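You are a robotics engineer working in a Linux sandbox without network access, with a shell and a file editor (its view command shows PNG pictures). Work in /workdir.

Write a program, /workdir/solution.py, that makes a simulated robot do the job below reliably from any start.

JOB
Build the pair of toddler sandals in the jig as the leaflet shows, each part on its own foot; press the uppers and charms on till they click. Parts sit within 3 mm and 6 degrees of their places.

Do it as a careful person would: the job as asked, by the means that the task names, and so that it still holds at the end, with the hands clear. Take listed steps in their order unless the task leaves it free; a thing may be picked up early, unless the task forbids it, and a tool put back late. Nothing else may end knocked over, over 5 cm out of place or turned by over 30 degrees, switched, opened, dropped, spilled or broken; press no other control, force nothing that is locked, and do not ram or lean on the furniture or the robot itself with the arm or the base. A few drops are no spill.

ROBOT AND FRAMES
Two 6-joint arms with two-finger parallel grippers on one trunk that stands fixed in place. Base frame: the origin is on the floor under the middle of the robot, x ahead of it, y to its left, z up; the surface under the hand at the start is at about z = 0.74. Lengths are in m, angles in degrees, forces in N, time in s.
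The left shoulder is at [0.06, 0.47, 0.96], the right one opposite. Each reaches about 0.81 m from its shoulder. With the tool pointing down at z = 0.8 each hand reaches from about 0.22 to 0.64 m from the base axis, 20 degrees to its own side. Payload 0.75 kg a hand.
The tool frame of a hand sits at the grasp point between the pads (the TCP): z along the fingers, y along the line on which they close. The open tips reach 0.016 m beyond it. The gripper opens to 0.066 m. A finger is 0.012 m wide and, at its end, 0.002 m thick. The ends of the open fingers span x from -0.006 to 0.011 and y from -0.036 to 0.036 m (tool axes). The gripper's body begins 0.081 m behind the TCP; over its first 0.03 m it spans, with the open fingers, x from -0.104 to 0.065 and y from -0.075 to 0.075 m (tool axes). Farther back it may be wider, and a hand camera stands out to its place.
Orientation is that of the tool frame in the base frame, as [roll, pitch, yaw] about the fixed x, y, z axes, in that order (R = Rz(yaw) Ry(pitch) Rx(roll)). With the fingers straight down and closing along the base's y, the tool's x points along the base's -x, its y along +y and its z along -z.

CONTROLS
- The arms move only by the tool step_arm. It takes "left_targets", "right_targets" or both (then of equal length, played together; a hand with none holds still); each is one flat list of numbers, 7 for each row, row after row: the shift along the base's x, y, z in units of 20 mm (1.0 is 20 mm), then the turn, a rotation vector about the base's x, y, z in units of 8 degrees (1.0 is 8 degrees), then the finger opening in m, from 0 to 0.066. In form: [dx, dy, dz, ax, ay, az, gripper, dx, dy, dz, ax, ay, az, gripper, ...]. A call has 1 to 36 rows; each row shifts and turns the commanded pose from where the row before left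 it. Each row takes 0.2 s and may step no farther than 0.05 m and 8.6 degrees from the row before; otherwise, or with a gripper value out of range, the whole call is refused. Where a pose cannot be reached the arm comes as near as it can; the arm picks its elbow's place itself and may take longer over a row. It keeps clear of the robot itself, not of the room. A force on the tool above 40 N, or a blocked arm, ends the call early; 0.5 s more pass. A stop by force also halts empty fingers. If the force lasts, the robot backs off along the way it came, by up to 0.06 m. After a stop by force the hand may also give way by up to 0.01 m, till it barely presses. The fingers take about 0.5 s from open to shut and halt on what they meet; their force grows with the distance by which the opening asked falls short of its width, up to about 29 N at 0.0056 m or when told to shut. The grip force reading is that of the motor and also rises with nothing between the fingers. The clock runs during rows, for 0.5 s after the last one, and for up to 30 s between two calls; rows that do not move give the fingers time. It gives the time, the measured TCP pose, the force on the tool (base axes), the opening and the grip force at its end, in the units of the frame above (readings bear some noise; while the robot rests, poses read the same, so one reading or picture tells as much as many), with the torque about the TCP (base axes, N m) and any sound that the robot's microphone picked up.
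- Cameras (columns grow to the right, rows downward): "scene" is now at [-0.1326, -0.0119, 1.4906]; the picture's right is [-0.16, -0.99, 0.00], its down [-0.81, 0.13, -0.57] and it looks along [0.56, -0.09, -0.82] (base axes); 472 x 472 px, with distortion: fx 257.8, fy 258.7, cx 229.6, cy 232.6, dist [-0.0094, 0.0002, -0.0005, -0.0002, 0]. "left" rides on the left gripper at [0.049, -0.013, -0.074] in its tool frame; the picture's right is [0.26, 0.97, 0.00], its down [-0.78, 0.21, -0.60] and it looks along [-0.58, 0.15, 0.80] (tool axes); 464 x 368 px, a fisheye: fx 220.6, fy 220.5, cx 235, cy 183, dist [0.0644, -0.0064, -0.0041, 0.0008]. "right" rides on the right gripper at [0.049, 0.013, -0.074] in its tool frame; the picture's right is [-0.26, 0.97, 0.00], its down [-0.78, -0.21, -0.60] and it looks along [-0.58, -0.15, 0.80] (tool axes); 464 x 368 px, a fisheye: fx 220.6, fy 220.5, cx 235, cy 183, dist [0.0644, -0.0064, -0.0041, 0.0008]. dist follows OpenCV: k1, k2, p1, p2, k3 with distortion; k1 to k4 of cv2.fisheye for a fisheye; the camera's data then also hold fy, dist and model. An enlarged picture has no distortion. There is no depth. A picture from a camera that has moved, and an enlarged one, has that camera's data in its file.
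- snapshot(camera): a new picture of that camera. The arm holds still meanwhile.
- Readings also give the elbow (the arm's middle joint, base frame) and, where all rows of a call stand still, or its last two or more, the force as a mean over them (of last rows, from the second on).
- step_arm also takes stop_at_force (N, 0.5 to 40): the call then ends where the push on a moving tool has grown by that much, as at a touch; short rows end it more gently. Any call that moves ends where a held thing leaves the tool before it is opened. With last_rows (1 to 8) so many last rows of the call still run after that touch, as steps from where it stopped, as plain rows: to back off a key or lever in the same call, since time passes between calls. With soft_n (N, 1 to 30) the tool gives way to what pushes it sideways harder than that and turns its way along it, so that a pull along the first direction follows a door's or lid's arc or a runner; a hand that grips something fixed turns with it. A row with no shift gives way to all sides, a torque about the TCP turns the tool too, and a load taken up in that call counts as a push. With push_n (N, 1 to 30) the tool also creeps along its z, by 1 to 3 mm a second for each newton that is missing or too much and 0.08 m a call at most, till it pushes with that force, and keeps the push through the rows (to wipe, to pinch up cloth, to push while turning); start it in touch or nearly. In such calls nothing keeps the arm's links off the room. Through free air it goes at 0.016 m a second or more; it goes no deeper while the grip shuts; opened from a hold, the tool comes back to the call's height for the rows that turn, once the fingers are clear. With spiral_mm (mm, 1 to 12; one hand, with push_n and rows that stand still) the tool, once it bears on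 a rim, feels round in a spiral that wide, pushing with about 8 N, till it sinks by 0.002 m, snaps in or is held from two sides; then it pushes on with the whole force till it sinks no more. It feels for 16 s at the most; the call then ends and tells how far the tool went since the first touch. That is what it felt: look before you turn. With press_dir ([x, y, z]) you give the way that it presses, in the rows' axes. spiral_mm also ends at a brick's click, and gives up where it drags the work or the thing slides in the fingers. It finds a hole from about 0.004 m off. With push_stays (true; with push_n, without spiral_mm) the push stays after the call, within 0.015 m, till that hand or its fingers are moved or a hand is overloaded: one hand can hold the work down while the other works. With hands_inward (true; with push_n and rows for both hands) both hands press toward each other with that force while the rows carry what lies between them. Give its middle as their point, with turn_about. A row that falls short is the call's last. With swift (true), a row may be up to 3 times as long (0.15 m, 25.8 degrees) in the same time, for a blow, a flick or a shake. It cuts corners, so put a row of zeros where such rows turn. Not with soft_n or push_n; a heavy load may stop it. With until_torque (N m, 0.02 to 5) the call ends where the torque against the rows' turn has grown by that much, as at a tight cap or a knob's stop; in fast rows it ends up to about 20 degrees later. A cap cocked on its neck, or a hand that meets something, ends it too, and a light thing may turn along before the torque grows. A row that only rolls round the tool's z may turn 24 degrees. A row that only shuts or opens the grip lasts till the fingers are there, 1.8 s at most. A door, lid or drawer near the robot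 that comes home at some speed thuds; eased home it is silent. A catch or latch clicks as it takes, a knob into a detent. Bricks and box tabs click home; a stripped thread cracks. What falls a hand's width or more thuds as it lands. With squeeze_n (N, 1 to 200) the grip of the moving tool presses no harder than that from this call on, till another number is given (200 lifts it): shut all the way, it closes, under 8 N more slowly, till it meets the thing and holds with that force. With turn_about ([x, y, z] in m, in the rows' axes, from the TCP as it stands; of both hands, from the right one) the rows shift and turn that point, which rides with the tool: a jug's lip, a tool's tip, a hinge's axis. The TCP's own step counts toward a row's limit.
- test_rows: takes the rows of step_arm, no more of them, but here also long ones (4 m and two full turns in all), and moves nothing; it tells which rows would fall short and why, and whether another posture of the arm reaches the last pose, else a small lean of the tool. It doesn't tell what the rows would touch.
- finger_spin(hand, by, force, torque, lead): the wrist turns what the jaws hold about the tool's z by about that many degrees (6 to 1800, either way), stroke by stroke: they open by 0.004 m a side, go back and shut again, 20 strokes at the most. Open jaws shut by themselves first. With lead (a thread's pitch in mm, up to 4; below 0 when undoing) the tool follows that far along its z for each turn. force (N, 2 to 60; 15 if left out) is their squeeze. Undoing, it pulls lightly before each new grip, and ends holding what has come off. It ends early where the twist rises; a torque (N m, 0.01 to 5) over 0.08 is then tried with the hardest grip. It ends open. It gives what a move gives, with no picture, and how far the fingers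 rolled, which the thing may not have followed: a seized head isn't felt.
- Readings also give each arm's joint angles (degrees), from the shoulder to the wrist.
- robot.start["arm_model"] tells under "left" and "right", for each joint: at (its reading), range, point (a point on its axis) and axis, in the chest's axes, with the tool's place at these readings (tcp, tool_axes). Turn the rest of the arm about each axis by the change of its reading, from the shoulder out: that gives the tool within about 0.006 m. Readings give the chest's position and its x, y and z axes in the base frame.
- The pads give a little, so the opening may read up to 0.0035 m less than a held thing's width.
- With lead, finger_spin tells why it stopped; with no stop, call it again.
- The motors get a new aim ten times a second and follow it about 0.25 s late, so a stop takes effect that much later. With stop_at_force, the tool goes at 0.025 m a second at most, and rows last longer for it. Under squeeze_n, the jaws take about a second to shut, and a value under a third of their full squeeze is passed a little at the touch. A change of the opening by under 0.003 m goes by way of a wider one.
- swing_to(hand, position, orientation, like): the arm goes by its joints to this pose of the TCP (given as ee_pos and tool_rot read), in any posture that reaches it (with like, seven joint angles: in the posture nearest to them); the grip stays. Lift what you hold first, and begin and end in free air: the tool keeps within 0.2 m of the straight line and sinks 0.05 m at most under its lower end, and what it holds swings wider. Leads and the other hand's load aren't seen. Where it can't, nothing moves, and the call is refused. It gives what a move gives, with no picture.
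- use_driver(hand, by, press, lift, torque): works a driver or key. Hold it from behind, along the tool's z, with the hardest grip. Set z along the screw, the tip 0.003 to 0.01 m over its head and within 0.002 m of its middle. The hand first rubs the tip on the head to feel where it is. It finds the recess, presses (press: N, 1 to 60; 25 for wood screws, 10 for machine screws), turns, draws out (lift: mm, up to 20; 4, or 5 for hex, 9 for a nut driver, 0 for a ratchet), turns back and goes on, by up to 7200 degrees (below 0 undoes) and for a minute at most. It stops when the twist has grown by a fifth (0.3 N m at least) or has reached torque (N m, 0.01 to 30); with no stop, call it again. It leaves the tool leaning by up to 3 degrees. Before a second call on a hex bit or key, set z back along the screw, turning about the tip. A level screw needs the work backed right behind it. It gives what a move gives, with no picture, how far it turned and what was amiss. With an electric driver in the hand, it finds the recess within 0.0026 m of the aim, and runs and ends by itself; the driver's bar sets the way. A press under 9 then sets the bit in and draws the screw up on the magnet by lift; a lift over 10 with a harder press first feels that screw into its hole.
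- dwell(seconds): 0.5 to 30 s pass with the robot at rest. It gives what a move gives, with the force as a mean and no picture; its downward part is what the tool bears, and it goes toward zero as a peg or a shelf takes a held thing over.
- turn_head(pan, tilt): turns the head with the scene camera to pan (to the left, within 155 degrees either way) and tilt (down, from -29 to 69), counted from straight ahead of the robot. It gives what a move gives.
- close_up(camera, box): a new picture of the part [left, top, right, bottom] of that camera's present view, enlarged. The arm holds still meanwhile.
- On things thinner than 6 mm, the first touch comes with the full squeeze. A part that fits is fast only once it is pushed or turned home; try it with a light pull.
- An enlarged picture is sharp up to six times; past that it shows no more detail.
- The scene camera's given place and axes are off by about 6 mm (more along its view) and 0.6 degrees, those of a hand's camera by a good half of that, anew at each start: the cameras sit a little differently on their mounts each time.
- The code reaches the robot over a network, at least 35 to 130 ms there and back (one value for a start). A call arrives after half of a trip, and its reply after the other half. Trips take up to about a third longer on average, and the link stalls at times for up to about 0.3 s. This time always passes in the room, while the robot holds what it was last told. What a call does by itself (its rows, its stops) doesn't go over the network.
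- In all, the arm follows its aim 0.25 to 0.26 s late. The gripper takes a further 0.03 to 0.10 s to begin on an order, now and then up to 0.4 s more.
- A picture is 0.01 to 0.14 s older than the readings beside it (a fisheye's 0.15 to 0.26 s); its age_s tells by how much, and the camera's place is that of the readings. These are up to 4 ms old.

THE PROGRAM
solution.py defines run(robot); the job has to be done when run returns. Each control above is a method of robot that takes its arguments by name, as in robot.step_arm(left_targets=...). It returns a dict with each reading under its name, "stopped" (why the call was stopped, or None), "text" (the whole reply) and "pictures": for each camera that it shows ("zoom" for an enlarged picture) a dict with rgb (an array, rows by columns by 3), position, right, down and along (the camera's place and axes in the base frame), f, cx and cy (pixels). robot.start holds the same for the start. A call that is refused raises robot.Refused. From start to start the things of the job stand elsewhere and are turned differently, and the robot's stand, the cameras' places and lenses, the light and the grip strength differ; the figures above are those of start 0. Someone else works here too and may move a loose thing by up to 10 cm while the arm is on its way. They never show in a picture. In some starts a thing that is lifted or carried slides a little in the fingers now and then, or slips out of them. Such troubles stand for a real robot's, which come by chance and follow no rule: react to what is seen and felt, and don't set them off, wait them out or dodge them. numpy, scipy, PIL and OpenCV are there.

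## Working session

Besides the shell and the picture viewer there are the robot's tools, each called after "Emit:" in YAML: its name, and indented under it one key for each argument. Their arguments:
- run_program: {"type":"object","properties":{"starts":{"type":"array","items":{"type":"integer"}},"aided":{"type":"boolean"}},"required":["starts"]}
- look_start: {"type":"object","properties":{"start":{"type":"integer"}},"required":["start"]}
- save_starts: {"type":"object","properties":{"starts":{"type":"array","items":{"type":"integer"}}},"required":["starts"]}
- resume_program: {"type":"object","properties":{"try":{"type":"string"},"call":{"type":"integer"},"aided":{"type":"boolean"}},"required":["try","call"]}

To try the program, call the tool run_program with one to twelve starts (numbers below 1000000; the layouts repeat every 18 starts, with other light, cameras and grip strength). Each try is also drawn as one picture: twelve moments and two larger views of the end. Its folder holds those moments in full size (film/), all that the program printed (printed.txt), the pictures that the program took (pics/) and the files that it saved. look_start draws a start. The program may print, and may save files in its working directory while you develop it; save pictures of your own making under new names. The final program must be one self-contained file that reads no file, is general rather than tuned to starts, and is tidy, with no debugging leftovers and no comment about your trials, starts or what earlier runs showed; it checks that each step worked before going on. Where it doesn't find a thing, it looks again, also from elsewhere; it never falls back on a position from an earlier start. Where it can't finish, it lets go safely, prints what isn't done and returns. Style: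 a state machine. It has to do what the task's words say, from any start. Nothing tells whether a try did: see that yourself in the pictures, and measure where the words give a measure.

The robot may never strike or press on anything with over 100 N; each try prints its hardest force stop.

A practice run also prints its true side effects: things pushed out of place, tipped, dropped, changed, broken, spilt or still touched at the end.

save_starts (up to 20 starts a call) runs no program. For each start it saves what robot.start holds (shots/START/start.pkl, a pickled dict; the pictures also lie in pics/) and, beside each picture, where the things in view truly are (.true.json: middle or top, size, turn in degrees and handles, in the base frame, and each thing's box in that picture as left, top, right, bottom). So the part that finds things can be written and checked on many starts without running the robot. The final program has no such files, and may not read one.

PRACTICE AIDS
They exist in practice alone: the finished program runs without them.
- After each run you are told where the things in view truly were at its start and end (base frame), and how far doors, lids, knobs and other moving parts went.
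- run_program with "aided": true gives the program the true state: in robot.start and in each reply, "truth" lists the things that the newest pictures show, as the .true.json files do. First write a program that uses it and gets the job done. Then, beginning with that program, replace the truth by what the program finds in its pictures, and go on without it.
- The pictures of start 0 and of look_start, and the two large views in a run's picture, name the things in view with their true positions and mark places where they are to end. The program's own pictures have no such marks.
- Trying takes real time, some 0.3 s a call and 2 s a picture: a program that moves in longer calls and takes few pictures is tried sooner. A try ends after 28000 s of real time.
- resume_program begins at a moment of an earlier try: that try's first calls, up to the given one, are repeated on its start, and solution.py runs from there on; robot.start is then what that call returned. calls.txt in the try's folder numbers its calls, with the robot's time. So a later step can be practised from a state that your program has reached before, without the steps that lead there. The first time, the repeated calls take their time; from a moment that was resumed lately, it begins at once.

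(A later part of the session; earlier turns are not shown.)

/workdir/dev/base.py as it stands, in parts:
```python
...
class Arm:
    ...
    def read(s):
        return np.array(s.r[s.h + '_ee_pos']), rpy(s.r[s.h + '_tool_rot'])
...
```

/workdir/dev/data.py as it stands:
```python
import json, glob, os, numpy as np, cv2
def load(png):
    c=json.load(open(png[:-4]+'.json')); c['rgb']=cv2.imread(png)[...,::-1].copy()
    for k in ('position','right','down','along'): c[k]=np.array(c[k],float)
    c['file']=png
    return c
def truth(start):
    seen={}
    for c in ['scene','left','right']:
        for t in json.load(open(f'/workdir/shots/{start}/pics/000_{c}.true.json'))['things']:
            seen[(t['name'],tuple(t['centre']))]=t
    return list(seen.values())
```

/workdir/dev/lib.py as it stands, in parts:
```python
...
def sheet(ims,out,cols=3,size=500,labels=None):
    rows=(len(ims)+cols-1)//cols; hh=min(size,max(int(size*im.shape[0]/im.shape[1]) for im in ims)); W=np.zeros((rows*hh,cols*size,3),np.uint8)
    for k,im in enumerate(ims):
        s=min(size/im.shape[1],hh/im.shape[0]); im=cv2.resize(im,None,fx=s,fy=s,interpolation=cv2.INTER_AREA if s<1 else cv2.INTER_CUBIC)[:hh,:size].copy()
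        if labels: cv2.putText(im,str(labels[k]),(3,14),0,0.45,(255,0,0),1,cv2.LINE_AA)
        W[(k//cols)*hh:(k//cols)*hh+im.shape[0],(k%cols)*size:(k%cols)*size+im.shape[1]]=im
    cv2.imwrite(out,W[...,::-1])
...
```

```bash
cd /workdir; cat src/70_arm.py src/80_plan.py
```

```text
# ---------------------------------------------------------------- one arm

WIDEST = 0.066
SAG = np.array([0, 1.6, 0.64, 0.5, 0.45, 0])  # degrees by which gravity pulls each joint off its command
FRICTION = np.array([0.35, 0.37, 0.4, 0.08, 0.08, 0.08])  # degrees by which each joint trails its command
SHOULDER_FRICTION = 0.38  # what the shoulder's load adds to that
# what the readings don't tell: the joints' zeros, the arm's stand, the tool's seat and an error that varies with posture
DRIFT = spread(0.9, 0.9, 0.25, 0.25)
UNKNOWNS = np.r_[np.full(6, 1.2), spread(6, 3, 0.15, 0.15), spread(1, 1, 0.3, 0.3), DRIFT]


def read_pose(reply, hand):
    return pose(reply[hand + '_ee_pos'], Rotation.from_euler('xyz', reply[hand + '_tool_rot'], degrees=True).as_matrix())


def blend(A, B, share):
    step = Rotation.from_matrix(A[:3, :3].T @ B[:3, :3]).as_rotvec()
    return pose(A[:3, 3] + share * (B[:3, 3] - A[:3, 3]), A[:3, :3] @ cv2.Rodrigues(share * step)[0])


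def gap(A, B):
    """Distance (m) and angle (degrees) between two poses."""
    d = untwist(inverse(A) @ B)
    return np.linalg.norm(d[:3]), np.degrees(np.linalg.norm(d[3:]))


class Arm:
    """Moves a hand to true poses. Each picture of its camera teaches it how far its readings are off."""

    def __init__(self, robot, hand):
        self.robot, self.hand, self.side = robot, hand, SIDES[hand]
        self.take(robot.start)
        self.opening = WIDEST
        self.command = read_pose(robot.start, hand)
        self.gain = None
        self.mount = pose((0.0485, -0.0129 * self.side, -0.074), turn('z', 90 - 14.85 * self.side) @ turn('x', -36.65))
        self.errors, self.covariance, self.looked_at = np.zeros(24), np.diag(UNKNOWNS ** 2), self.q
        self.lag = np.zeros(6)
        self.held = None

    def take(self, reply):
        self.reply = reply
        self.q = joints_at(self.side, read_pose(reply, self.hand))
        self.width = reply[self.hand + '_width']
        self.force = np.array(reply[self.hand + '_wrist_force'])
        return reply

    # -- where the tool truly is

    def _memory(self, q):
        return np.exp(-np.sum(((q - self.looked_at) / 35) ** 2))

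    def true_at(self, q, errors=None):
        e = self.errors if errors is None else errors
        return twist(e[6:12]) @ tool_at(self.side, q + e[:6]) @ twist(e[12:18] + self._memory(q) * e[18:])

    def tool(self):
        return self.true_at(self.q)

    def joints_for(self, T):
        """The readings at which the tool is truly at T."""
        e = self.errors
        q = self.looked_at
        for _ in range(3):
            q = joints_at(self.side, inverse(twist(e[6:12])) @ T @ inverse(twist(e[12:18] + self._memory(q) * e[18:]))) - e[:6]
        return q

    def expect(self):
        """Carries the estimate over to the present posture; gives the tool's pose, its slopes and its covariance."""
        keep = np.r_[np.ones(18), np.full(6, self._memory(self.q))]
        self.errors, self.looked_at = self.errors * keep, self.q
        self.covariance = self.covariance * np.outer(keep, keep)
        self.covariance[18:, 18:] += np.diag(DRIFT ** 2) * (1.1 - keep[-1] ** 2)
        T = self.tool()
        slopes = np.array([untwist(inverse(T) @ self.true_at(self.q, self.errors + 1e-5 * d)) / 1e-5 for d in np.eye(24)]).T
        return T, slopes, slopes @ self.covariance @ slopes.T

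    def learn(self, expected, seen, covariance):
        T, slopes, before = expected
        gain = self.covariance @ slopes.T @ np.linalg.inv(before)
        self.errors = self.errors + gain @ untwist(inverse(T) @ seen)
        self.covariance = self.covariance - gain @ (before - covariance) @ gain.T
        self.errors[18:] += untwist(inverse(self.tool()) @ seen)

    # -- its camera

    def snapshot(self):
        time.sleep(0.3)  # a picture is older than the readings
        data = self.take(self.robot.snapshot(camera=self.hand))['pictures'][self.hand]
        if self.gain is None:
            self.gain = wood_gain(data['rgb'])
        picture = Picture(data, self.gain)
        picture.mount = self.mount
        return picture

    def zoom(self, view, point, half):
        """An enlarged picture of what lies within `half` of a point, taken where `view` was."""
        side = min(half * view.sharpness(self.tool(), point), view.size[1] / 2 - 1)
        centre = np.clip(view.where(self.tool(), point), side, view.size - side)
        reply = self.robot.close_up(camera=self.hand, box=np.r_[centre - side, centre + side].tolist())
        picture = Picture(reply['pictures']['zoom'], view.gain)
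        picture.mount = self.mount @ inverse(view.stated) @ picture.stated
        return picture

    def fingers(self):
        return Body(fingers_mesh(self.width), np.eye(4), carried=True, mute=True)

    def calibrate(self):
        """Finds how the camera sits on the hand, from the fingers at two openings."""
        camera, doubt = self.mount, np.diag(spread(3, 3, 0.3, 0.3) ** 2)
        for opening in (WIDEST, 0.012):
            self.grip(opening)
            picture = self.snapshot()
            picture.mount = np.eye(4)
            fingers = Body(fingers_mesh(self.width), np.eye(4))
            camera, doubt = fit([picture], camera, doubt, [fingers], (16, 10, 6, 4, 2.5), spacing=3)
            print('calibrate', self.hand, self.width, fingers.support, untwist(inverse(self.mount) @ camera) * [1e3, 1e3, 1e3, 57.3, 57.3, 57.3])  #LOG
        self.mount = camera

    # -- moving

    def swing(self, T):
        """Goes to a pose by the robot's own means, which also sets the command to a known value."""
        angles = Rotation.from_matrix(T[:3, :3]).as_euler('xyz', degrees=True)
        self.take(self.robot.swing_to(hand=self.hand, position=T[:3, 3].tolist(), orientation=angles.tolist(),
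                                      like=np.insert(joints_at(self.side, T), 2, 0).tolist()))
        self.command = T

    def send(self, commands, swift=False, **options):
        """Steps the command through some poses; tells whether all rows ran."""
        rows, scale = [], 3 if swift else 1
        for T in commands:
            distance, angle = gap(self.command, T)
            n = int(max(distance / 0.048, angle / 8.3) / scale) + 1
            spin = np.degrees(Rotation.from_matrix(T[:3, :3] @ self.command[:3, :3].T).as_rotvec())
            rows += [np.r_[(T[:3, 3] - self.command[:3, 3]) / 0.02 / n, spin / 8 / n, self.opening]] * n
            self.command = T
        if swift:
            options['swift'] = True
        for first in range(0, len(rows), 36):
            self.take(self.robot.step_arm(**{self.hand + '_targets': np.ravel(rows[first:first + 36]).tolist()}, **options))
            if self.reply['stopped']:
                print('STOPPED', self.reply['stopped'])  #LOG
                return False
        return True

    def command_for(self, q, way):
        """The command that brings the joints to q when they get there in the given directions."""
        pull = levers(q)
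        friction = FRICTION + SHOULDER_FRICTION * np.abs(pull) * (np.arange(6) == 1)
        return q - SAG * pull + way * friction + self.lag

    def follow(self, path, swift=False):
        """Goes through some sets of joint readings."""
        ways = np.clip(np.diff([self.q, *path], axis=0) / 0.03, -1, 1)
        start = self.q  #LOG
        done = self.send([tool_at(self.side, self.command_for(q, way)) for q, way in zip(path, ways)], swift)
        MOVES.append(dict(hand=self.hand, start=start, path=np.array(path), ways=ways, end=self.q, force=self.force, lag=self.lag, t=self.reply['time']))  #LOG
        return done

    def line(self, T, step=0.012):
        """Takes the tool straight to a pose, slowing down at the end."""
        start = self.tool()
        distance, angle = gap(start, T)
        n = int(max(distance / step, angle / 6)) + 2
        shares = np.linspace(0, 1, n + 1)[1:]
        return self.follow([self.joints_for(blend(start, T, s)) for s in (shares + np.sin(shares * np.pi / 2)) / 2])

    def grip(self, opening):
        self.opening = float(np.clip(opening, 0, WIDEST))
        return self.send([self.command])


# ---------------------------------------------------------------- room for the hand

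def box_points(x, y, z, spacing):
    """Points (m) on the faces of a box given in mm."""
    grid = np.stack(np.meshgrid(*[np.linspace(a, b, int((b - a) / spacing) + 2) for a, b in (x, y, z)], indexing='ij'), -1)
    outer = np.ones(grid.shape[:3], bool)
    outer[1:-1, 1:-1, 1:-1] = False
    return grid[outer] * MM


# the gripper's rail, camera, bracket and wrist in the tool's axes
HAND_BODY = np.concatenate([box_points((-24, 22), (-75, 75), (-111, -80), 10), box_points((20, 66), (-32, 32), (-100, -60), 10),
                            box_points((-104, -24), (-30, 30), (-150, -106), 10), box_points((-35, 35), (-35, 35), (-235, -111), 20)])


def finger_points():
    """Points on the edges of one shut finger, closest at its tip."""
    sections = finger_sections(0)[0]
    back = np.r_[0:14:1.5, 14:40:2.5, 40:97:5]
    rings = np.array([[np.interp(back, sections[0, 0, 2] - sections[:, 0, 2], sections[:, k, i]) for i in range(3)] for k in range(4)])
    return np.concatenate([subdivide(corners, 6) for corners in rings.transpose(2, 0, 1)]) * MM


FINGER = finger_points()


def fingers_at(opening):
    one = FINGER + (0, opening / 2, 0)
    return np.r_[one, one * (1, -1, 1)]


class Terrain:
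    """The height of everything round the table, in cells of a millimetre, also grown by some margins."""

    CORNER, CELLS = np.array([-0.1, -1.0]), (1200, 2000)
    MARGINS = (1, 2, 3, 5)

    def __init__(self, bench, without=None):
        height = np.full(self.CELLS, TABLE, np.float32)
        for part in bench.known():
            if part is not without:
                points = apply(part.T, part.mesh.cloud(0.7 * MM)[0])
                np.maximum.at(height, self.cells(points), points[:, 2])
        for outline, top in bench.furniture():
            cv2.fillConvexPoly(height, np.array(self.cells(outline)[::-1], np.int32).T.copy(), top)
        self.height = {r: cv2.dilate(height, cv2.getStructuringElement(cv2.MORPH_ELLIPSE, (2 * r + 1,) * 2)) for r in self.MARGINS}
        self.height[12] = cv2.dilate(height, np.ones((21, 21), np.uint8))

    def cells(self, points):
        index = np.clip(((points[..., :2] - self.CORNER) / MM).astype(int), 0, np.subtract(self.CELLS, 1))
        return index[..., 0], index[..., 1]

    def headroom(self, points, margin):
        return (points[..., 2] - self.height[margin][self.cells(points)]).min(-1)

    def finger_room(self, tool, opening):
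        """The margin (mm) that the fingers keep at a pose and on their way straight down to it."""
        points = apply(tool, fingers_at(opening))
        return max([0] + [r for r in self.MARGINS if self.headroom(points, r) > 0.3 * MM])

    def body_room(self, side, tool):
        """How far the gripper's body and the forearm stay above things."""
        q = joints_at(side, tool)
        elbow = SHOULDER * (1, side, 1) + UPPER_ARM * (turn('z', -side * q[0]) @ turn('y', q[1] + CRANK))[:, 2]
        axis = np.linspace(tool[:3, 3] - HAND * tool[:3, 2], elbow, 12)[:-3]
        forearm = (axis[:, None] + ring(oval((0, 0), 0.04, n=8), -0.035)).reshape(-1, 3)
        return self.headroom(np.r_[apply(tool, HAND_BODY), forearm], 12)


# ---------------------------------------------------------------- grasps

LEANS = (-30, -15, 0, 12, 22, 30, 36, 42)  # of the tool about its closing line; above zero the camera gets overhead
LOWEST = np.array([-168, -90, 27, -150, 14, -170])
HIGHEST = np.array([168, 67, 150, 150, 118, 170])


class Grasp:
    """The tool's pose in a part's axes, and the part's width between the fingers."""

    def __init__(self, middle, angle, lean, width, tip, cost):
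        R = turn('z', angle - 90) @ turn('y', 180 + lean)
        points = FINGER @ R.T
        points = points[points[:, 2] < points[:, 2].min() + 0.004]
        across = R[:, 1]
        touch = points.mean(0) - across * (points.mean(0) @ across)
        self.T = pose((middle[0] - touch[0], middle[1] - touch[1], tip - points[:, 2].min()), R)
        self.width, self.lean, self.cost = width, lean, cost + ((lean - 24) / 22) ** 2

    def fouls(self, mesh):
        """Tells whether the fingers would meet the part anywhere but near their tips."""
        x, y, z = (apply(inverse(self.T), mesh.cloud(1.5 * MM)[0]) / MM).T
        sections = np.reshape(S['finger'], (-1, 5))[::-1]
        back, front, inner, outer = (np.interp(z, sections[:, 0], column) for column in sections.T[1:])
        out = np.abs(y) - self.width / MM / 2
        return ((z < 16.5) & (x > back - 1) & (x < front + 1) & (out > inner + 0.8 - np.clip(4 - z, 0, 15) / 10) & (out < outer + 6)).any()


def span(mesh, through, angle, low, high):
    """The middle and the width of what two fingertips meet of a mesh along a line, between two heights."""
    points = mesh.cloud(0.7 * MM)[0]
    R = turn('z', angle)[:2, :2]
    along, aside = ((points[:, :2] - through) @ R).T
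    along = along[(np.abs(aside) < 0.005) & (points[:, 2] > low) & (points[:, 2] < high)]
    return through + R[:, 0] * (along.max() + along.min()) / 2, along.max() - along.min()


def grip_lines(kind):
    """Lines along which the fingers may close: a point (mm), a direction, the tips' height (mm) and a cost."""
    if kind in SOLES:
        return ([(-2, -19, 2, 1.5, 0), (-2, -13, 0, 1.5, 0.4), (-2, -27, 2, 1.5, 0.4)]
                + [(-2, y, 2 + skew, 1.5, abs(skew) / 2) for y in (-22, -55) for skew in (-28, -15, 15, 28)])
    if kind in CUSHIONS:
        return [(0, 0, angle, 3.8, 0) for angle in range(0, 180, 15)]
    if kind == 'heel cup':
        return [(0, -2, 0, 6, 0), (0, -5, 20, 6, 5), (0, -5, -20, 6, 5)]
    if kind in UPPERS:
        by_stud = [(0, 0, angle, S[kind + ' stud'][2] + 0.8, STUD_COST) for angle in range(0, 180, 15)]
        return [(0, -6, 3, 2, 0) if kind == 'toe cap' else (0, 0, -4, 2, 0)] + by_stud
    # a charm lies stillest between the fingers where it is narrowest
    mesh = mesh_for(kind, 'L')
    middle = mesh.middle[:2] * (kind == 'heart')
    angles = np.arange(0, 180, 6)
    widths = np.array([span(mesh, middle, angle, 0, 1)[1] for angle in angles])
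    return [(*(middle / MM), angle, 1.5, 1.5 * (width - widths.min()) / MM) for angle, width in zip(angles, widths)]


STUD_COST = 3


@lru_cache(maxsize=None)
def grasps_for(kind, foot):
    mesh, mirror = mesh_for(kind, foot), 1 if foot == 'L' else -1
    grasps = []
    for x, y, angle, tip, cost in grip_lines(kind):
        middle, width = span(mesh, np.array([x * mirror, y]) * MM, angle * mirror, tip * MM, (tip + 6) * MM)
        grasps += [Grasp(middle, angle * mirror + about, lean, width, tip * MM, cost) for about in (0, 180) for lean in LEANS]
    return [grasp for grasp in grasps if grasp.width < WIDEST - 0.004 and not grasp.fouls(mesh)]


def strain(side, tools):
    """The cost of the arm's posture at some poses and just above them; infinite where it can't get there."""
    cost = 0
    for rise in (0, 0.06):
        raised = tools.copy()
        raised[..., 2, 3] += rise
        q = joints_at(side, raised)
        room = np.minimum(q - LOWEST, HIGHEST - q)
        cost = cost + np.where((room > 0).all(-1), (np.clip(1 - room / (15, 15, 25, 60, 20, 15), 0, 1) ** 2).sum(-1), np.inf)
    return cost


class Leg:
    """One carrying of a part: by which arm, in which grasp, with which openings and to where."""

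    def __init__(self, arm, grasp, wide, ajar, goal, final):
        self.arm, self.grasp, self.wide, self.ajar, self.goal, self.final = arm, grasp, wide, ajar, goal, final


def clearance_cost(terrain, side, tool, width, slack):
    """The cost of a tight fit of the hand at a pose, and the best opening there."""
    body = terrain.body_room(side, tool)
    if not body > 0.006:
        return np.inf, 0
    options = [(min(terrain.finger_room(tool, opening), (opening - width) / 2 / MM + slack), opening)
               for opening in np.minimum(width + np.array([5, 7, 10]) * MM, WIDEST)]
    room, opening = max(options)
    return (np.inf if room < 1 else 4 / room ** 2) + max(0, 1 - body / 0.025) * 2, opening


def resting_places(bench, terrain, part):
    """Poses on free table at which a part can be set down on its way."""
    grid = np.mgrid[0.25:0.62:0.015, -0.54:0.55:0.015].reshape(2, -1).T
    hull = cv2.convexHull(np.float32(part.mesh.vertices[:, :2]))[:, 0]
    outline = ring(cv2.approxPolyDP(hull, 0.001, True)[:, 0], 0) - part.mesh.middle * (1, 1, 0)
    outline = np.concatenate([subdivide(outline, 3) * k for k in (1, 0.6, 0.2)]) + UP * (TABLE + 0.001)
    places = []
    for yaw in np.arange(0, KINDS[part.kind][1], 20 if part.mesh.radius > 0.03 else 45):
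        R = turn('z', yaw)
        points = outline @ R.T + ring(grid, 0)[:, None]
        free = grid[(terrain.headroom(points, 12) > 0) & (depth_inside(bench.table, points[..., :2]).min(1) > 0.02)]
        _, first = np.unique(np.round(free / np.where(np.abs(free[:, 1:]) < 0.25, 0.04, 0.1)), axis=0, return_index=True)
        places += [lying(part.mesh, xy, R) for xy in free[first]]
    return np.array(places).reshape(-1, 4, 4)


class Route:
    """The cheapest way to bring a part to one of some poses, with rests on the table where one grasp won't do.

    Holds are pairs of an arm and a grasp. Room for the hand is checked only where a cheap route needs it."""

    REST = 6

    def __init__(self, bench, arms, part, goals):
        self.bench, self.part = bench, part
        self.holds = [(arm, grasp) for arm in arms for grasp in grasps_for(*part.shape)]
        self.terrain = Terrain(bench, without=part)
        self.places, self.ends = np.concatenate([[part.T], goals]), 1 + len(goals)
        self.cost, self.openings, self.screened = self.price(self.places), {}, set()

    def price(self, places):
        tools = np.array([grasp.T for _, grasp in self.holds])[:, None]
        sides = np.array([arm.side for arm, _ in self.holds])
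        cost = np.zeros((len(tools), len(places)), np.float32)
        for chunk in np.array_split(np.arange(len(tools)), 1 + cost.size // 50000):
            for side in np.unique(sides[chunk]):
                rows = chunk[sides[chunk] == side]
                cost[rows] = strain(side, places @ tools[rows])
        return cost + np.float32([[grasp.cost / 2 + 0.5] for _, grasp in self.holds])

    def check(self, hold, place):
        arm, grasp = self.holds[hold]
        if hold not in self.screened and place >= self.ends:
            self.screened.add(hold)
            points = apply(grasp.T, HAND_BODY[::7]) @ self.places[self.ends:, :3, :3].transpose(0, 2, 1) + self.places[self.ends:, None, :3, 3]
            self.cost[hold, self.ends:][self.terrain.headroom(points, 12) < 0.006] = np.inf
        extra, self.openings[hold, place] = clearance_cost(self.terrain, arm.side, self.places[place] @ grasp.T, grasp.width,
                                                           2 if 0 < place < self.ends else 0)
        self.cost[hold, place] += extra - 0.5

    def cheapest(self, most_rests):
        """The cost of the best route as far as it is known, and its steps as pairs of a hold and a place."""
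        cost, ends = self.cost, self.ends
        to_go, onward = [cost[:, 1:ends].min(1)], []
        for _ in range(most_rests):
            onward.append(cost[:, ends:] + to_go[-1][:, None])
            to_go.append((cost[:, ends:] + onward[-1].min(0)).min(1) + self.REST)
        totals = np.array(to_go) + cost[:, 0]
        rests, hold = np.unravel_index(totals.argmin(), totals.shape)
        steps = [(hold, 0)]
        for ahead in onward[:rests][::-1]:
            place = (cost[hold, ends:] + ahead.min(0)).argmin()
            steps += [(hold, ends + place), (ahead[:, place].argmin(), ends + place)]
            hold = steps[-1][0]
        return totals.min(), steps + [(hold, 1 + cost[hold, 1:ends].argmin())]

    def settle(self, most_rests):
        for attempt in range(400):
            total, steps = self.cheapest(most_rests)
            if not np.isfinite(total):
                break
            for step in steps:
                if step not in self.openings:
                    self.check(*step)
            checked = sum(self.cost[step] for step in steps) + self.REST * (len(steps) // 2 - 1)
            if checked < total + 0.02 * attempt + 0.01:
                return checked, steps
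        return np.inf, None

    def first_leg(self):
        for step in zip(*np.nonzero(np.isfinite(self.cost))):
            if step[1] == 0:
                self.check(*step)
        best = self.settle(0)
        if best[0] > self.REST + 2:
            rests = resting_places(self.bench, self.terrain, self.part)
            self.places, self.cost = np.concatenate([self.places, rests]), np.c_[self.cost, self.price(rests)]
            for most_rests in (1, 2) if len(rests) else ():
                if best[0] > self.REST * most_rests + 2:
                    best = min(best, self.settle(most_rests), key=lambda route: route[0])
        total, steps = best
        if steps is None:
            return None
        (hold, _), (_, place) = steps[:2]
        leg = Leg(*self.holds[hold], self.openings[steps[0]], self.openings[steps[1]], self.places[place], place < self.ends)
        leg.total, leg.route = total, [(self.holds[h][0].hand, self.holds[h][1].lean, round(float(self.cost[h, p]), 1), np.round(self.places[p][:2, 3], 2).tolist(), round(self.holds[h][1].width / MM)) for h, p in steps]  #LOG
        return leg
```

```bash
cd /workdir; cat dev/mk.py dev/exp6.py dev/t_plan.py; cat dev/lib.py; ls dev runs
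```

```text
import sys,glob,json,numpy as np
# usage: mk.py upto extra files...
upto=int(sys.argv[1])
txt=''.join(open(f).read() for f in sorted(glob.glob('/workdir/src/[0-9]*.py')) if int(f.split('/')[-1][:2])<=upto)
P=json.load(open('/workdir/src/params.json'))
txt=txt.replace('#PARAMS','S = {k: np.array(v, float) for k, v in '+repr(P)+'.items()}')
for f in sys.argv[2:]: txt+='\n\n'+open(f).read()
open('/workdir/solution.py','w').write(txt)
compile(txt,'solution.py','exec')
import pickle
np.set_printoptions(precision=2,suppress=True,linewidth=200)
MOVES=[]
def leaning(heading,tilt,flip): return turn('z',heading)@turn('y',180-tilt)@turn('z',180*flip)
def run(robot):
    import os; print(os.getcwd(), os.path.exists('/workdir/src/params.json'), os.cpu_count())
    L=Arm(robot,'left'); R=Arm(robot,'right'); log=[]
    t=robot.start['time']; L.swing(pose((0.3,0.40,0.95),leaning(0,0,0))); print('swing',L.reply['time']-t, list(L.reply.keys()))
    for y in (0.1,0.25,0.6):
      for x in (0.17,0.20,0.23):
        r=robot.test_rows(left_targets=[(x-0.3)/0.02,(y-0.4)/0.02,0,0,0,0,0.066]+[0,0,-0.5,0,0,0,0.066]*20); print(x,y,r['text'][:230].replace('\n',' '))
    L.swing(pose((0.26,0.62,1.05),leaning(0,0,0)))
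    def show(tag):
        qc=joints_at(-1,R.command); T=tool_at(-1,R.q)
        log.append(dict(tag=tag,qc=qc,q=R.q,F=R.force,M=R.reply['right_wrist_torque']))
        print(tag,'p',(T[:3,3]-T0[:3,3])*1000,'cmd-read',qc-R.q,'F',R.force,R.reply['right_wrist_torque'],R.reply['stopped'],round(R.reply['time'],1))
    T0=pose((0.445,-0.11,0.80),leaning(0,30,1)); R.opening=0.0
    R.swing(shifted(T0,(0,0,0.08))); R.send([T0,T0]); show('free')
    for k in range(1,15):
        R.send([shifted(T0,(0,0,-0.006*k))]*2); show(f'down{k*6}')
        if abs(R.force[2])>28: break
    R.send([T0,T0]); show('up')
    R.send([shifted(T0,(0,0,-0.02))]*2); show('near')
    for n in (5,15,25):
        R.take(robot.step_arm(right_targets=[0,0,0,0,0,0,0.0]*10,push_n=n,press_dir=[0,0,-1])); show(f'push{n}'); print(R.reply['text'][:300].replace('\n',' '))
    R.send([R.command]*2); show('still')
    R.send([shifted(R.command,(0,0,0.03))]*2); show('up30')
    R.send([shifted(R.command,(0,0,-0.06))],stop_at_force=6); show('stop'); print(R.reply['text'][:300].replace('\n',' '))
    R.send([shifted(R.command,(0,0,0.03))]*2); show('up30')
    print(R.reply['text'])
    pickle.dump(log,open('log.pkl','wb'))
exec(open('/workdir/dev/lib.py').read())
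class A:
    def __init__(s,h): s.hand,s.side=h,SIDES[h]
def bench_of(st):
    L=pickle.load(open(f'/workdir/dev/lay/{st}.pkl','rb')); b=Bench(None); b.table,b.leaflet=L['table'],L['leaflet']
    for p in [b.jig]+b.parts: p.T=L['parts'][p.kind,p.foot]
    return b
def why(b,arms,p):
    ter=Terrain(b,without=p); out=[]
    for name,Ts in (('src',[p.T]),('dst',b.seats(p))):
        n=[0,0,0]
        for a in arms:
            for g in grasps_for(*p.shape):
                for T in Ts:
                    if not np.isfinite(strain(a.side,T@g.T)): continue
                    n[0]+=1
                    if ter.body_room(a.side,T@g.T)>0.006:
                        n[1]+=1; n[2]+=bool(np.isfinite(clearance_cost(ter,a.side,T@g.T,g.width,2*(name=='dst'))[0]))
        out.append(f'{name}{n}')
    return f"{p.name} {np.round(p.T[:2,3],2)} {yaw_of(p.T):.0f} "+' '.join(out)
if __name__=='__main__':
  arms=[A('left'),A('right')]
  for st in map(int,sys.argv[2:]):
    b=bench_of(st); out=[]; t0=time.time(); print('start',st,'jig',b.jig.T[:2,3],round(yaw_of(b.jig.T)))
    for p in b.parts:
        if p.T is None: p.T=b.seat(p); continue
        leg=Route(b,arms,p,b.seats(p)).first_leg()
        if leg is None: print('  NONE',st,why(b,arms,p))
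        if sys.argv[1]=='v': print('  ',p.name,None if leg is None else (round(leg.total,1),leg.route))
        out.append(f"{p.foot}{''.join(w[0] for w in p.kind.split()) if ' ' in p.kind else p.kind[:4]}:"+('NONE' if leg is None else ''.join(r[0][0] for r in leg.route[::2])+f'{max(r[2] for r in leg.route):.0f}'+'*'*any(r[4]<6 for r in leg.route)))
        p.T=b.seat(p); p.state='placed'
    print('  ',' '.join(out),round(time.time()-t0))
import glob, json, pickle, sys, time
def _src(upto):
    txt=''.join(open(f).read() for f in sorted(glob.glob('/workdir/src/[0-9]*.py')) if int(f.split('/')[-1][:2])<=upto)
    return txt.replace('#PARAMS',"S = {k: np.array(v, float) for k, v in json.load(open('/workdir/src/params.json')).items()}")
exec(compile(_src(99),'/tmp/all.py','exec')); open('/tmp/all.py','w').write(_src(99))
exec(open('/workdir/dev/data.py').read())
np.set_printoptions(precision=2,suppress=True,linewidth=200)
def overlay(pic,eye,bodies,scale=2,spacing=3,crop=None,found=True):
    im=cv2.resize(pic.raw,None,fx=scale,fy=scale,interpolation=cv2.INTER_CUBIC)
    e=Edges(pic,eye,bodies,spacing)
    if len(e.owner):
        e.locate(eye,bodies); e.search(2.5); m=e.misses()
        for p,w,d in zip(e.pixel,e.weight,m):
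            c=(0,255,0) if (w>0.15 and abs(d)<1.2) else (255,0,255)
            cv2.circle(im,tuple(int(round(v*8)) for v in (p+0.5)*scale-0.5),6,c,-1,cv2.LINE_AA,3)
        if crop:
            sel=e.pixel if crop is True else e.pixel[e.owner==crop-1]
            c=(sel.min(0)+sel.max(0))/2; h=np.ptp(sel,axis=0).max()/2+10
            a=np.maximum((c-h)*scale,0).astype(int); b=((c+h)*scale).astype(int); im=im[a[1]:b[1],a[0]:b[0]]
    return im
def sheet(ims,out,cols=3,size=500,labels=None):
    rows=(len(ims)+cols-1)//cols; hh=min(size,max(int(size*im.shape[0]/im.shape[1]) for im in ims)); W=np.zeros((rows*hh,cols*size,3),np.uint8)
    for k,im in enumerate(ims):
        s=min(size/im.shape[1],hh/im.shape[0]); im=cv2.resize(im,None,fx=s,fy=s,interpolation=cv2.INTER_AREA if s<1 else cv2.INTER_CUBIC)[:hh,:size].copy()
        if labels: cv2.putText(im,str(labels[k]),(3,14),0,0.45,(255,0,0),1,cv2.LINE_AA)
        W[(k//cols)*hh:(k//cols)*hh+im.shape[0],(k%cols)*size:(k%cols)*size+im.shape[1]]=im
    cv2.imwrite(out,W[...,::-1])
TNAME={'outsole':'outsole','midsole':'midsole','footbed':'footbed','toe cap':'toe cap','instep strap':'strap','heel cup':'heel cup'}
_M={}
def mesh_of(kind,foot='L',fresh=False):
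    if fresh or (kind,foot) not in _M: _M[kind,foot]=build(kind,foot)
    return _M[kind,foot]
def kind_of(name):
    if name.endswith('cushion'): return name,'L'
    if name.endswith('charm'): return name.split()[0],'L'
    return TNAME[name.split(' ',1)[1]],name[0].upper()
def true_pose(t):
    k=kind_of(t['name']); m=mesh_of(*k)
    T=flat(t['centre'][0],t['centre'][1],0.74,t['yaw'])
    return k,T@pose((-m.middle[0],-m.middle[1],0))
def build(kind,foot): return jig_mesh() if kind=='jig' else fingers_mesh(foot) if kind=='fingers' else part_mesh(kind,foot)
def rpy(r): return Rotation.from_euler('xyz',r,degrees=True).as_matrix()
dev:
base.py
bundle.py
data.py
exp1.py
exp2.py
exp3.py
exp4.py
exp5.py
exp6.py
fingerfit.py
lay
lib.py
mk.py
mont.py
params_b2.json
runbundle.py
runbundle2.py
survey.py
t_plan.py
t_survey.py
t_survey2.py

runs:
002_start0
003_start0
003_start1
003_start2
003_start3
003_start4
003_start5
003_start6
003_start7
003_start8
004_start0
005_start0
006_start0
007_start0
007_start1
007_start2
008_start10
008_start11
008_start12
008_start13
008_start14
008_start15
008_start16
008_start17
008_start9
009_start0
```

View /workdir/start0/pics/000_scene.png

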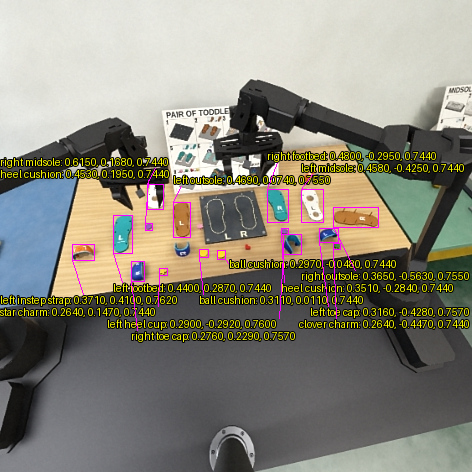

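```bash
cd /workdir; cat dev/data.py; cat dev/exp5.py; ls runs/009_start0 runs/009_start0/*/ | head -40; tail -30 runs/009_start0/printed.txt; python3 -c "
import json;d=json.load(open('shots/0/pics/000_scene.true.json'));print(json.dumps(d)[:1500])"
```

```text
import json, glob, os, numpy as np, cv2
def load(png):
    c=json.load(open(png[:-4]+'.json')); c['rgb']=cv2.imread(png)[...,::-1].copy()
    for k in ('position','right','down','along'): c[k]=np.array(c[k],float)
    c['file']=png
    return c
def truth(start):
    seen={}
    for c in ['scene','left','right']:
        for t in json.load(open(f'/workdir/shots/{start}/pics/000_{c}.true.json'))['things']:
            seen[(t['name'],tuple(t['centre']))]=t
    return list(seen.values())
import pickle, time
def run(robot):
    s=robot.start; rows={}
    for h,sd in SIDES.items():
        R0=Rotation.from_euler('xyz',s[h+'_tool_rot'],degrees=True).as_matrix()
        d=(np.array([0.26,0.62*sd,1.05])-s[h+'_ee_pos'])/16/0.02
        rows[h+'_targets']=[float(v) for v in list(d)+[0,0,0,0.066]]*16
    robot.step_arm(**rows)
    t0=time.time(); b=Bench(robot); b.overview(0,52)
    pics=b.search([b.jig]+b.parts,b.tiles())
    print('missing',[p.name for p in [b.jig]+b.parts if p.T is None],len(b.sightings),time.time()-t0)
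    b.calibrate(pics)
    pickle.dump(dict(parts={(p.kind,p.foot):p.T for p in [b.jig]+b.parts},table=b.table,leaflet=b.leaflet,eye=b.eye,scores=[{k:v.score for k,v in s.items()} for s in b.sightings]),open('survey.pkl','wb'))
runs/009_start0:
calls.txt
film
film.png
log.pkl
pics
printed.txt
solution.py

runs/009_start0/film/:
00_0s.png
01_7s.png
02_7s.png
03_12s.png
04_12s.png
05_17s.png
06_17s.png
07_23s.png
08_23s.png
09_29s.png
10_29s.png
11_30s.png

runs/009_start0/pics/:
000_left.json
000_left.png
000_right.json
000_right.png
000_scene.json
000_scene.png
time: 22.9 left_ee_pos: [0.2591, 0.6192, 1.0434] left_tool_rot: [-179.3, -1.1, -179.8] left_wrist_force: [1.3, 0.8, -0.6] left_mean force: [1.02, 0.26, -0.65] left_wrist_torque: [0.05, -0.01, 0.01] left_width: 0.066 left_grasp_force: 0.1 left_joint angles: [-36.7, -19.9, 0.0, 113.6, -0.1, 87.6, -36.
push25 p [ -2.8  -1.8 -37. ] cmd-read [-0.4  -1.97 -0.51  3.21  1.08 -3.87] F [-13.4 -10.   23.2] [-0.12, 0.08, -0.09] None 25.5
time: 25.5 left_ee_pos: [0.2591, 0.6192, 1.0436] left_tool_rot: [-179.3, -1.1, -179.8] left_wrist_force: [1.6, 1.3, -0.7] left_mean force: [0.76, 0.0, -0.72] left_wrist_torque: [0.05, 0.03, 0.0] left_width: 0.066 left_grasp_force: 0.0 left_joint angles: [-36.8, -19.9, 0.0, 113.6, -0.1, 87.6, -36.6] 
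still p [ -2.8  -1.8 -36.9] cmd-read [-0.4  -1.96 -0.51  3.2   1.07 -3.86] F [-12.2  -9.7  24. ] [-0.15, 0.07, -0.12] None 26.5
up30 p [ -6.5  -4.6 -35.5] cmd-read [-0.24 -5.15 -0.54  3.06  2.79 -3.9 ] F [ 2.1  2.  -2.2] [0.01, 0.01, -0.02] None 27.4
STOPPED stopped in row 1 (right hand): the force on the tool changed by as much as was asked; the commanded pose now lies on the row's line, as far along as the tool got
stop p [ -4.4  -2.3 -36.5] cmd-read [-0.23  2.19 -0.82 -2.4  -1.69  3.12] F [0.5 0.3 3.1] [-0.01, -0.1, -0.03] stopped in row 1 (right hand): the force on the tool changed by as much as was asked; the commanded pose now lies on the row's line, as far along as the tool got 29.0
time: 29.0 left_ee_pos: [0.259, 0.6192, 1.0438] left_tool_rot: [-179.4, -1.1, -179.8] left_wrist_force: [-0.2, -0.1, 0.2] left_wrist_torque: [0.03, -0.06, 0.02] left_width: 0.066 left_grasp_force: 0.0 left_joint angles: [-36.8, -19.9, 0.0, 113.6, -0.1, 87.7, -36.6] left_elbow: [0.0231, 0.4421, 1.261
up30 p [ -6.1  -4.6 -14.5] cmd-read [-0.23  1.13 -0.37 -2.46 -2.21  2.88] F [ 0.7  2.8 -3.1] [0.02, -0.01, 0.0] None 30.0
time: 30.0
left_ee_pos: [0.259, 0.6192, 1.0437]
left_tool_rot: [-179.4, -1.1, -179.8]
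left_wrist_force: [-0.6, -0.4, 0.4]
left_wrist_torque: [0.05, -0.07, -0.02]
left_width: 0.066
left_grasp_force: 0.0
left_joint angles: [-36.8, -19.9, 0.0, 113.6, -0.1, 87.7, -36.6]
left_elbow: [0.0231, 0.4421, 1.2619]
right_ee_pos: [0.4389, -0.1146, 0.7855]
right_tool_rot: [178.2, -28.7, 0.9]
right_wrist_force: [0.7, 2.8, -3.1]
right_wrist_torque: [0.02, -0.01, 0.0]
right_width: 0.0
right_grasp_force: 22.6
right_joint angles: [51.8, 38.3, 0.0, 93.0, -39.6, 38.0, -99.2]
right_elbow: [0.204, -0.287, 1.1589]
right joints allow a turn about the tool's z of: [270.0, -70.0]
chest position: [0.0, 0.0, 0.96]
chest axes: [[1.0, 0.0, 0.0], [0.0, 1.0, 0.0], [0.0, 0.0, 1.0]]
head pan, tilt: [-9.1, 55.2]
{"time_s": 0.0, "things": [{"name": "left outsole", "centre": [0.469, 0.074, 0.755], "size": [0.063, 0.159, 0.03], "yaw": -89.0, "tilt": 0, "foot_top_z": [0.74, 0.77], "box": [173, 202, 190, 237]}, {"name": "left midsole", "centre": [0.458, -0.425, 0.744], "size": [0.063, 0.159, 0.008], "yaw": -94.0, "tilt": 0, "foot_top_z": [0.74, 0.748], "box": [301, 189, 323, 222]}, {"name": "left footbed", "centre": [0.44, 0.287, 0.744], "size": [0.063, 0.159, 0.008], "yaw": -90.0, "tilt": 0, "foot_top_z": [0.74, 0.748], "box": [113, 215, 132, 253]}, {"name": "heel cushion", "centre": [0.453, 0.195, 0.744], "size": [0.022, 0.026, 0.008], "yaw": 61.0, "tilt": 0, "foot_top_z": [0.74, 0.748], "box": [145, 223, 152, 230]}, {"name": "ball cushion", "centre": [0.297, -0.048, 0.744], "size": [0.027, 0.029, 0.008], "yaw": -149.0, "tilt": 0, "foot_top_z": [0.74, 0.748], "box": [217, 250, 225, 259]}, {"name": "right outsole", "centre": [0.365, -0.563, 0.755], "size": [0.063, 0.159, 0.03], "yaw": -19.0, "tilt": 0, "foot_top_z": [0.74, 0.77], "box": [333, 207, 378, 227]}, {"name": "right midsole", "centre":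 [0.615, 0.168, 0.744], "size": [0.063, 0.159, 0.008], "yaw": 86.0, "tilt": 0, "foot_top_z": [0.74, 0.748], "box": [147, 184, 163, 209]}, {"name": "right footbed", "centre": [0.48, -0.295, 0.744], "size": [0.063, 0.159, 0.008], "yaw": -92.0, "tilt": 0, "foot_top_z": [0.74, 0.748], "box": [267, 189, 288, 222]}, {"name": "heel cushion", "centre": [0.351, -0.284, 0.744], "size": [0.022, 0.026, 0.008],
```

```bash
cd /workdir; python3 dev/t_plan.py v 0 2>&1 | tail -30; ls pics | head -30; ls /tmp/*.png | head -80
```

```text
start 0 jig [ 0.46 -0.11] -90
   left outsole (np.float32(7.5), [('left', 22, 0.2, [0.48, 0.07], 49), ('left', 22, 0.2, [0.44, 0.08], 49), ('right', 22, 1.0, [0.44, 0.08], 49), ('right', 22, 0.2, [0.47, -0.06], 49)])
   right outsole (np.float32(0.3), [('right', 22, 0.2, [0.37, -0.57], 49), ('right', 22, 0.2, [0.47, -0.17], 49)])
   left midsole (np.float32(1.7), [('right', 0, 0.8, [0.47, -0.43], 49), ('right', 0, 1.0, [0.47, -0.06], 49)])
   right midsole (np.float32(8.2), [('left', 36, 0.5, [0.62, 0.17], 49), ('left', 36, 1.1, [0.27, -0.16], 49), ('right', 12, 0.3, [0.27, -0.16], 49), ('right', 12, 0.3, [0.47, -0.17], 49)])
   left ball cushion (np.float32(0.6), [('right', 22, 0.2, [0.31, -0.05], 28), ('right', 22, 0.4, [0.5, -0.06], 28)])
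   right ball cushion (np.float32(0.3), [('right', 22, 0.2, [0.32, 0.01], 26), ('right', 22, 0.2, [0.5, -0.17], 26)])
   left heel cushion (np.float32(0.3), [('right', 22, 0.2, [0.36, -0.29], 24), ('right', 22, 0.2, [0.42, -0.06], 24)])
   right heel cushion (np.float32(6.7), [('left', 22, 0.2, [0.46, 0.19], 24), ('left', 22, 0.2, [0.25, 0.07], 24), ('right', 22, 0.2, [0.25, 0.07], 24), ('right', 22, 0.2, [0.42, -0.17], 24)])
   left footbed (np.float32(4.7), [('left', 42, 2.5, [0.45, 0.28], 48), ('left', 42, 2.2, [0.47, -0.06], 48)])
   right footbed (np.float32(0.7), [('right', 12, 0.3, [0.49, -0.3], 49), ('right', 12, 0.3, [0.47, -0.17], 49)])
   left toe cap (np.float32(3.7), [('right', 30, 2.0, [0.32, -0.43], 4), ('right', 30, 1.7, [0.52, -0.06], 4)])
   right toe cap (np.float32(8.4), [('left', 22, 0.7, [0.28, 0.22], 61), ('left', 22, 0.7, [0.39, 0.04], 61), ('right', 22, 0.9, [0.39, 0.04], 61), ('right', 22, 0.2, [0.52, -0.17], 61)])
   left heel cup (np.float32(0.3), [('right', 22, 0.2, [0.3, -0.3], 49), ('right', 22, 0.2, [0.42, -0.06], 49)])
   right heel cup (np.float32(1.0), [('right', 22, 0.8, [0.35, 0.08], 49), ('right', 22, 0.2, [0.42, -0.17], 49)])
   right strap (np.float32(0.5), [('right', 22, 0.3, [0.6, -0.47], 58), ('right', 22, 0.2, [0.47, -0.17], 58)])
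   left clover (np.float32(0.5), [('right', 30, 0.3, [0.27, -0.45], 19), ('right', 30, 0.2, [0.52, -0.06], 19)])
   left star (np.float32(0.8), [('right', 30, 0.5, [0.27, 0.14], 21), ('right', 30, 0.2, [0.47, -0.06], 21)])
   right flower (np.float32(9.8), [('left', 22, 1.9, [0.43, 0.01], 21), ('left', 22, 1.6, [0.26, -0.09], 21), ('right', 22, 0.2, [0.26, -0.09], 19), ('right', 22, 0.2, [0.52, -0.17], 19)])
   right heart (np.float32(0.4), [('right', 22, 0.2, [0.32, -0.15], 17), ('right', 22, 0.2, [0.47, -0.17], 17)])
   Louts:lr1 Routs:r0 Lmids:r1 Rmids:lr1 Lbc:r0 Rbc:r0 Lhc:r0 Rhc:lr0 Lfoot:l2 Rfoot:r0 Ltc:r2* Rtc:lr1 Lhc:r0 Rhc:r1 Rstra:r0 Lclov:r0 Lstar:r0 Rflow:lr2 Rhear:r0 10
/tmp/a.png
/tmp/a0.png
/tmp/a1.png
/tmp/m1.png
/tmp/m2.png
/tmp/o.png
/tmp/p.png
```

```bash
cd /workdir; ls runs/002_start0/pics runs/004_start0/pics runs/005_start0/pics runs/007_start0/pics | grep png | head -80; cat runs/009_start0/calls.txt | head -20
```

```text
000_left.png
000_right.png
000_scene.png
002_scene.png
003_zoom.png
004_zoom.png
005_zoom.png
006_zoom.png
007_zoom.png
008_zoom.png
009_zoom.png
010_zoom.png
000_left.png
000_right.png
000_scene.png
002_scene.png
005_zoom.png
006_zoom.png
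008_zoom.png
009_zoom.png
012_zoom.png
013_zoom.png
017_right.png
018_zoom.png
020_right.png
021_zoom.png
024_right.png
025_zoom.png
027_right.png
028_zoom.png
030_right.png
031_zoom.png
035_right.png
036_zoom.png
039_right.png
040_zoom.png
044_right.png
045_zoom.png
100_right.png
102_right.png
104_right.png
000_left.png
000_right.png
000_scene.png
006_zoom.png
011_zoom.png
016_zoom.png
021_zoom.png
025_zoom.png
030_zoom.png
035_zoom.png
041_zoom.png
046_zoom.png
051_zoom.png
055_zoom.png
059_zoom.png
064_zoom.png
068_zoom.png
074_zoom.png
078_zoom.png
083_zoom.png
088_zoom.png
092_zoom.png
098_zoom.png
103_zoom.png
107_zoom.png
000_left.png
000_right.png
000_scene.png
1 1.7 s swing_to
2 1.8 s test_rows
3 1.8 s test_rows
4 1.9 s test_rows
5 1.9 s test_rows
6 2.0 s test_rows
7 2.0 s test_rows
8 2.1 s test_rows
9 2.1 s test_rows
10 2.2 s test_rows
11 4.0 s swing_to
12 6.8 s swing_to
13 8.0 s step_arm
14 8.9 s step_arm
15 9.9 s step_arm
16 10.9 s step_arm
17 11.8 s step_arm
18 12.8 s step_arm
19 13.8 s step_arm
20 14.7 s step_arm
```

```bash
cd /workdir; python3 - <<'E'
exec(open('dev/lib.py').read())
fs=sorted(glob.glob('runs/004_start0/pics/*right.png'))[1:7]+sorted(glob.glob('runs/005_start0/pics/*right.png'))[1:4]
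sheet([cv2.imread(f)[...,::-1] for f in fs],'/tmp/a.png',3,464,[f[-13:] for f in fs])
E
```

```text
(no output)
```

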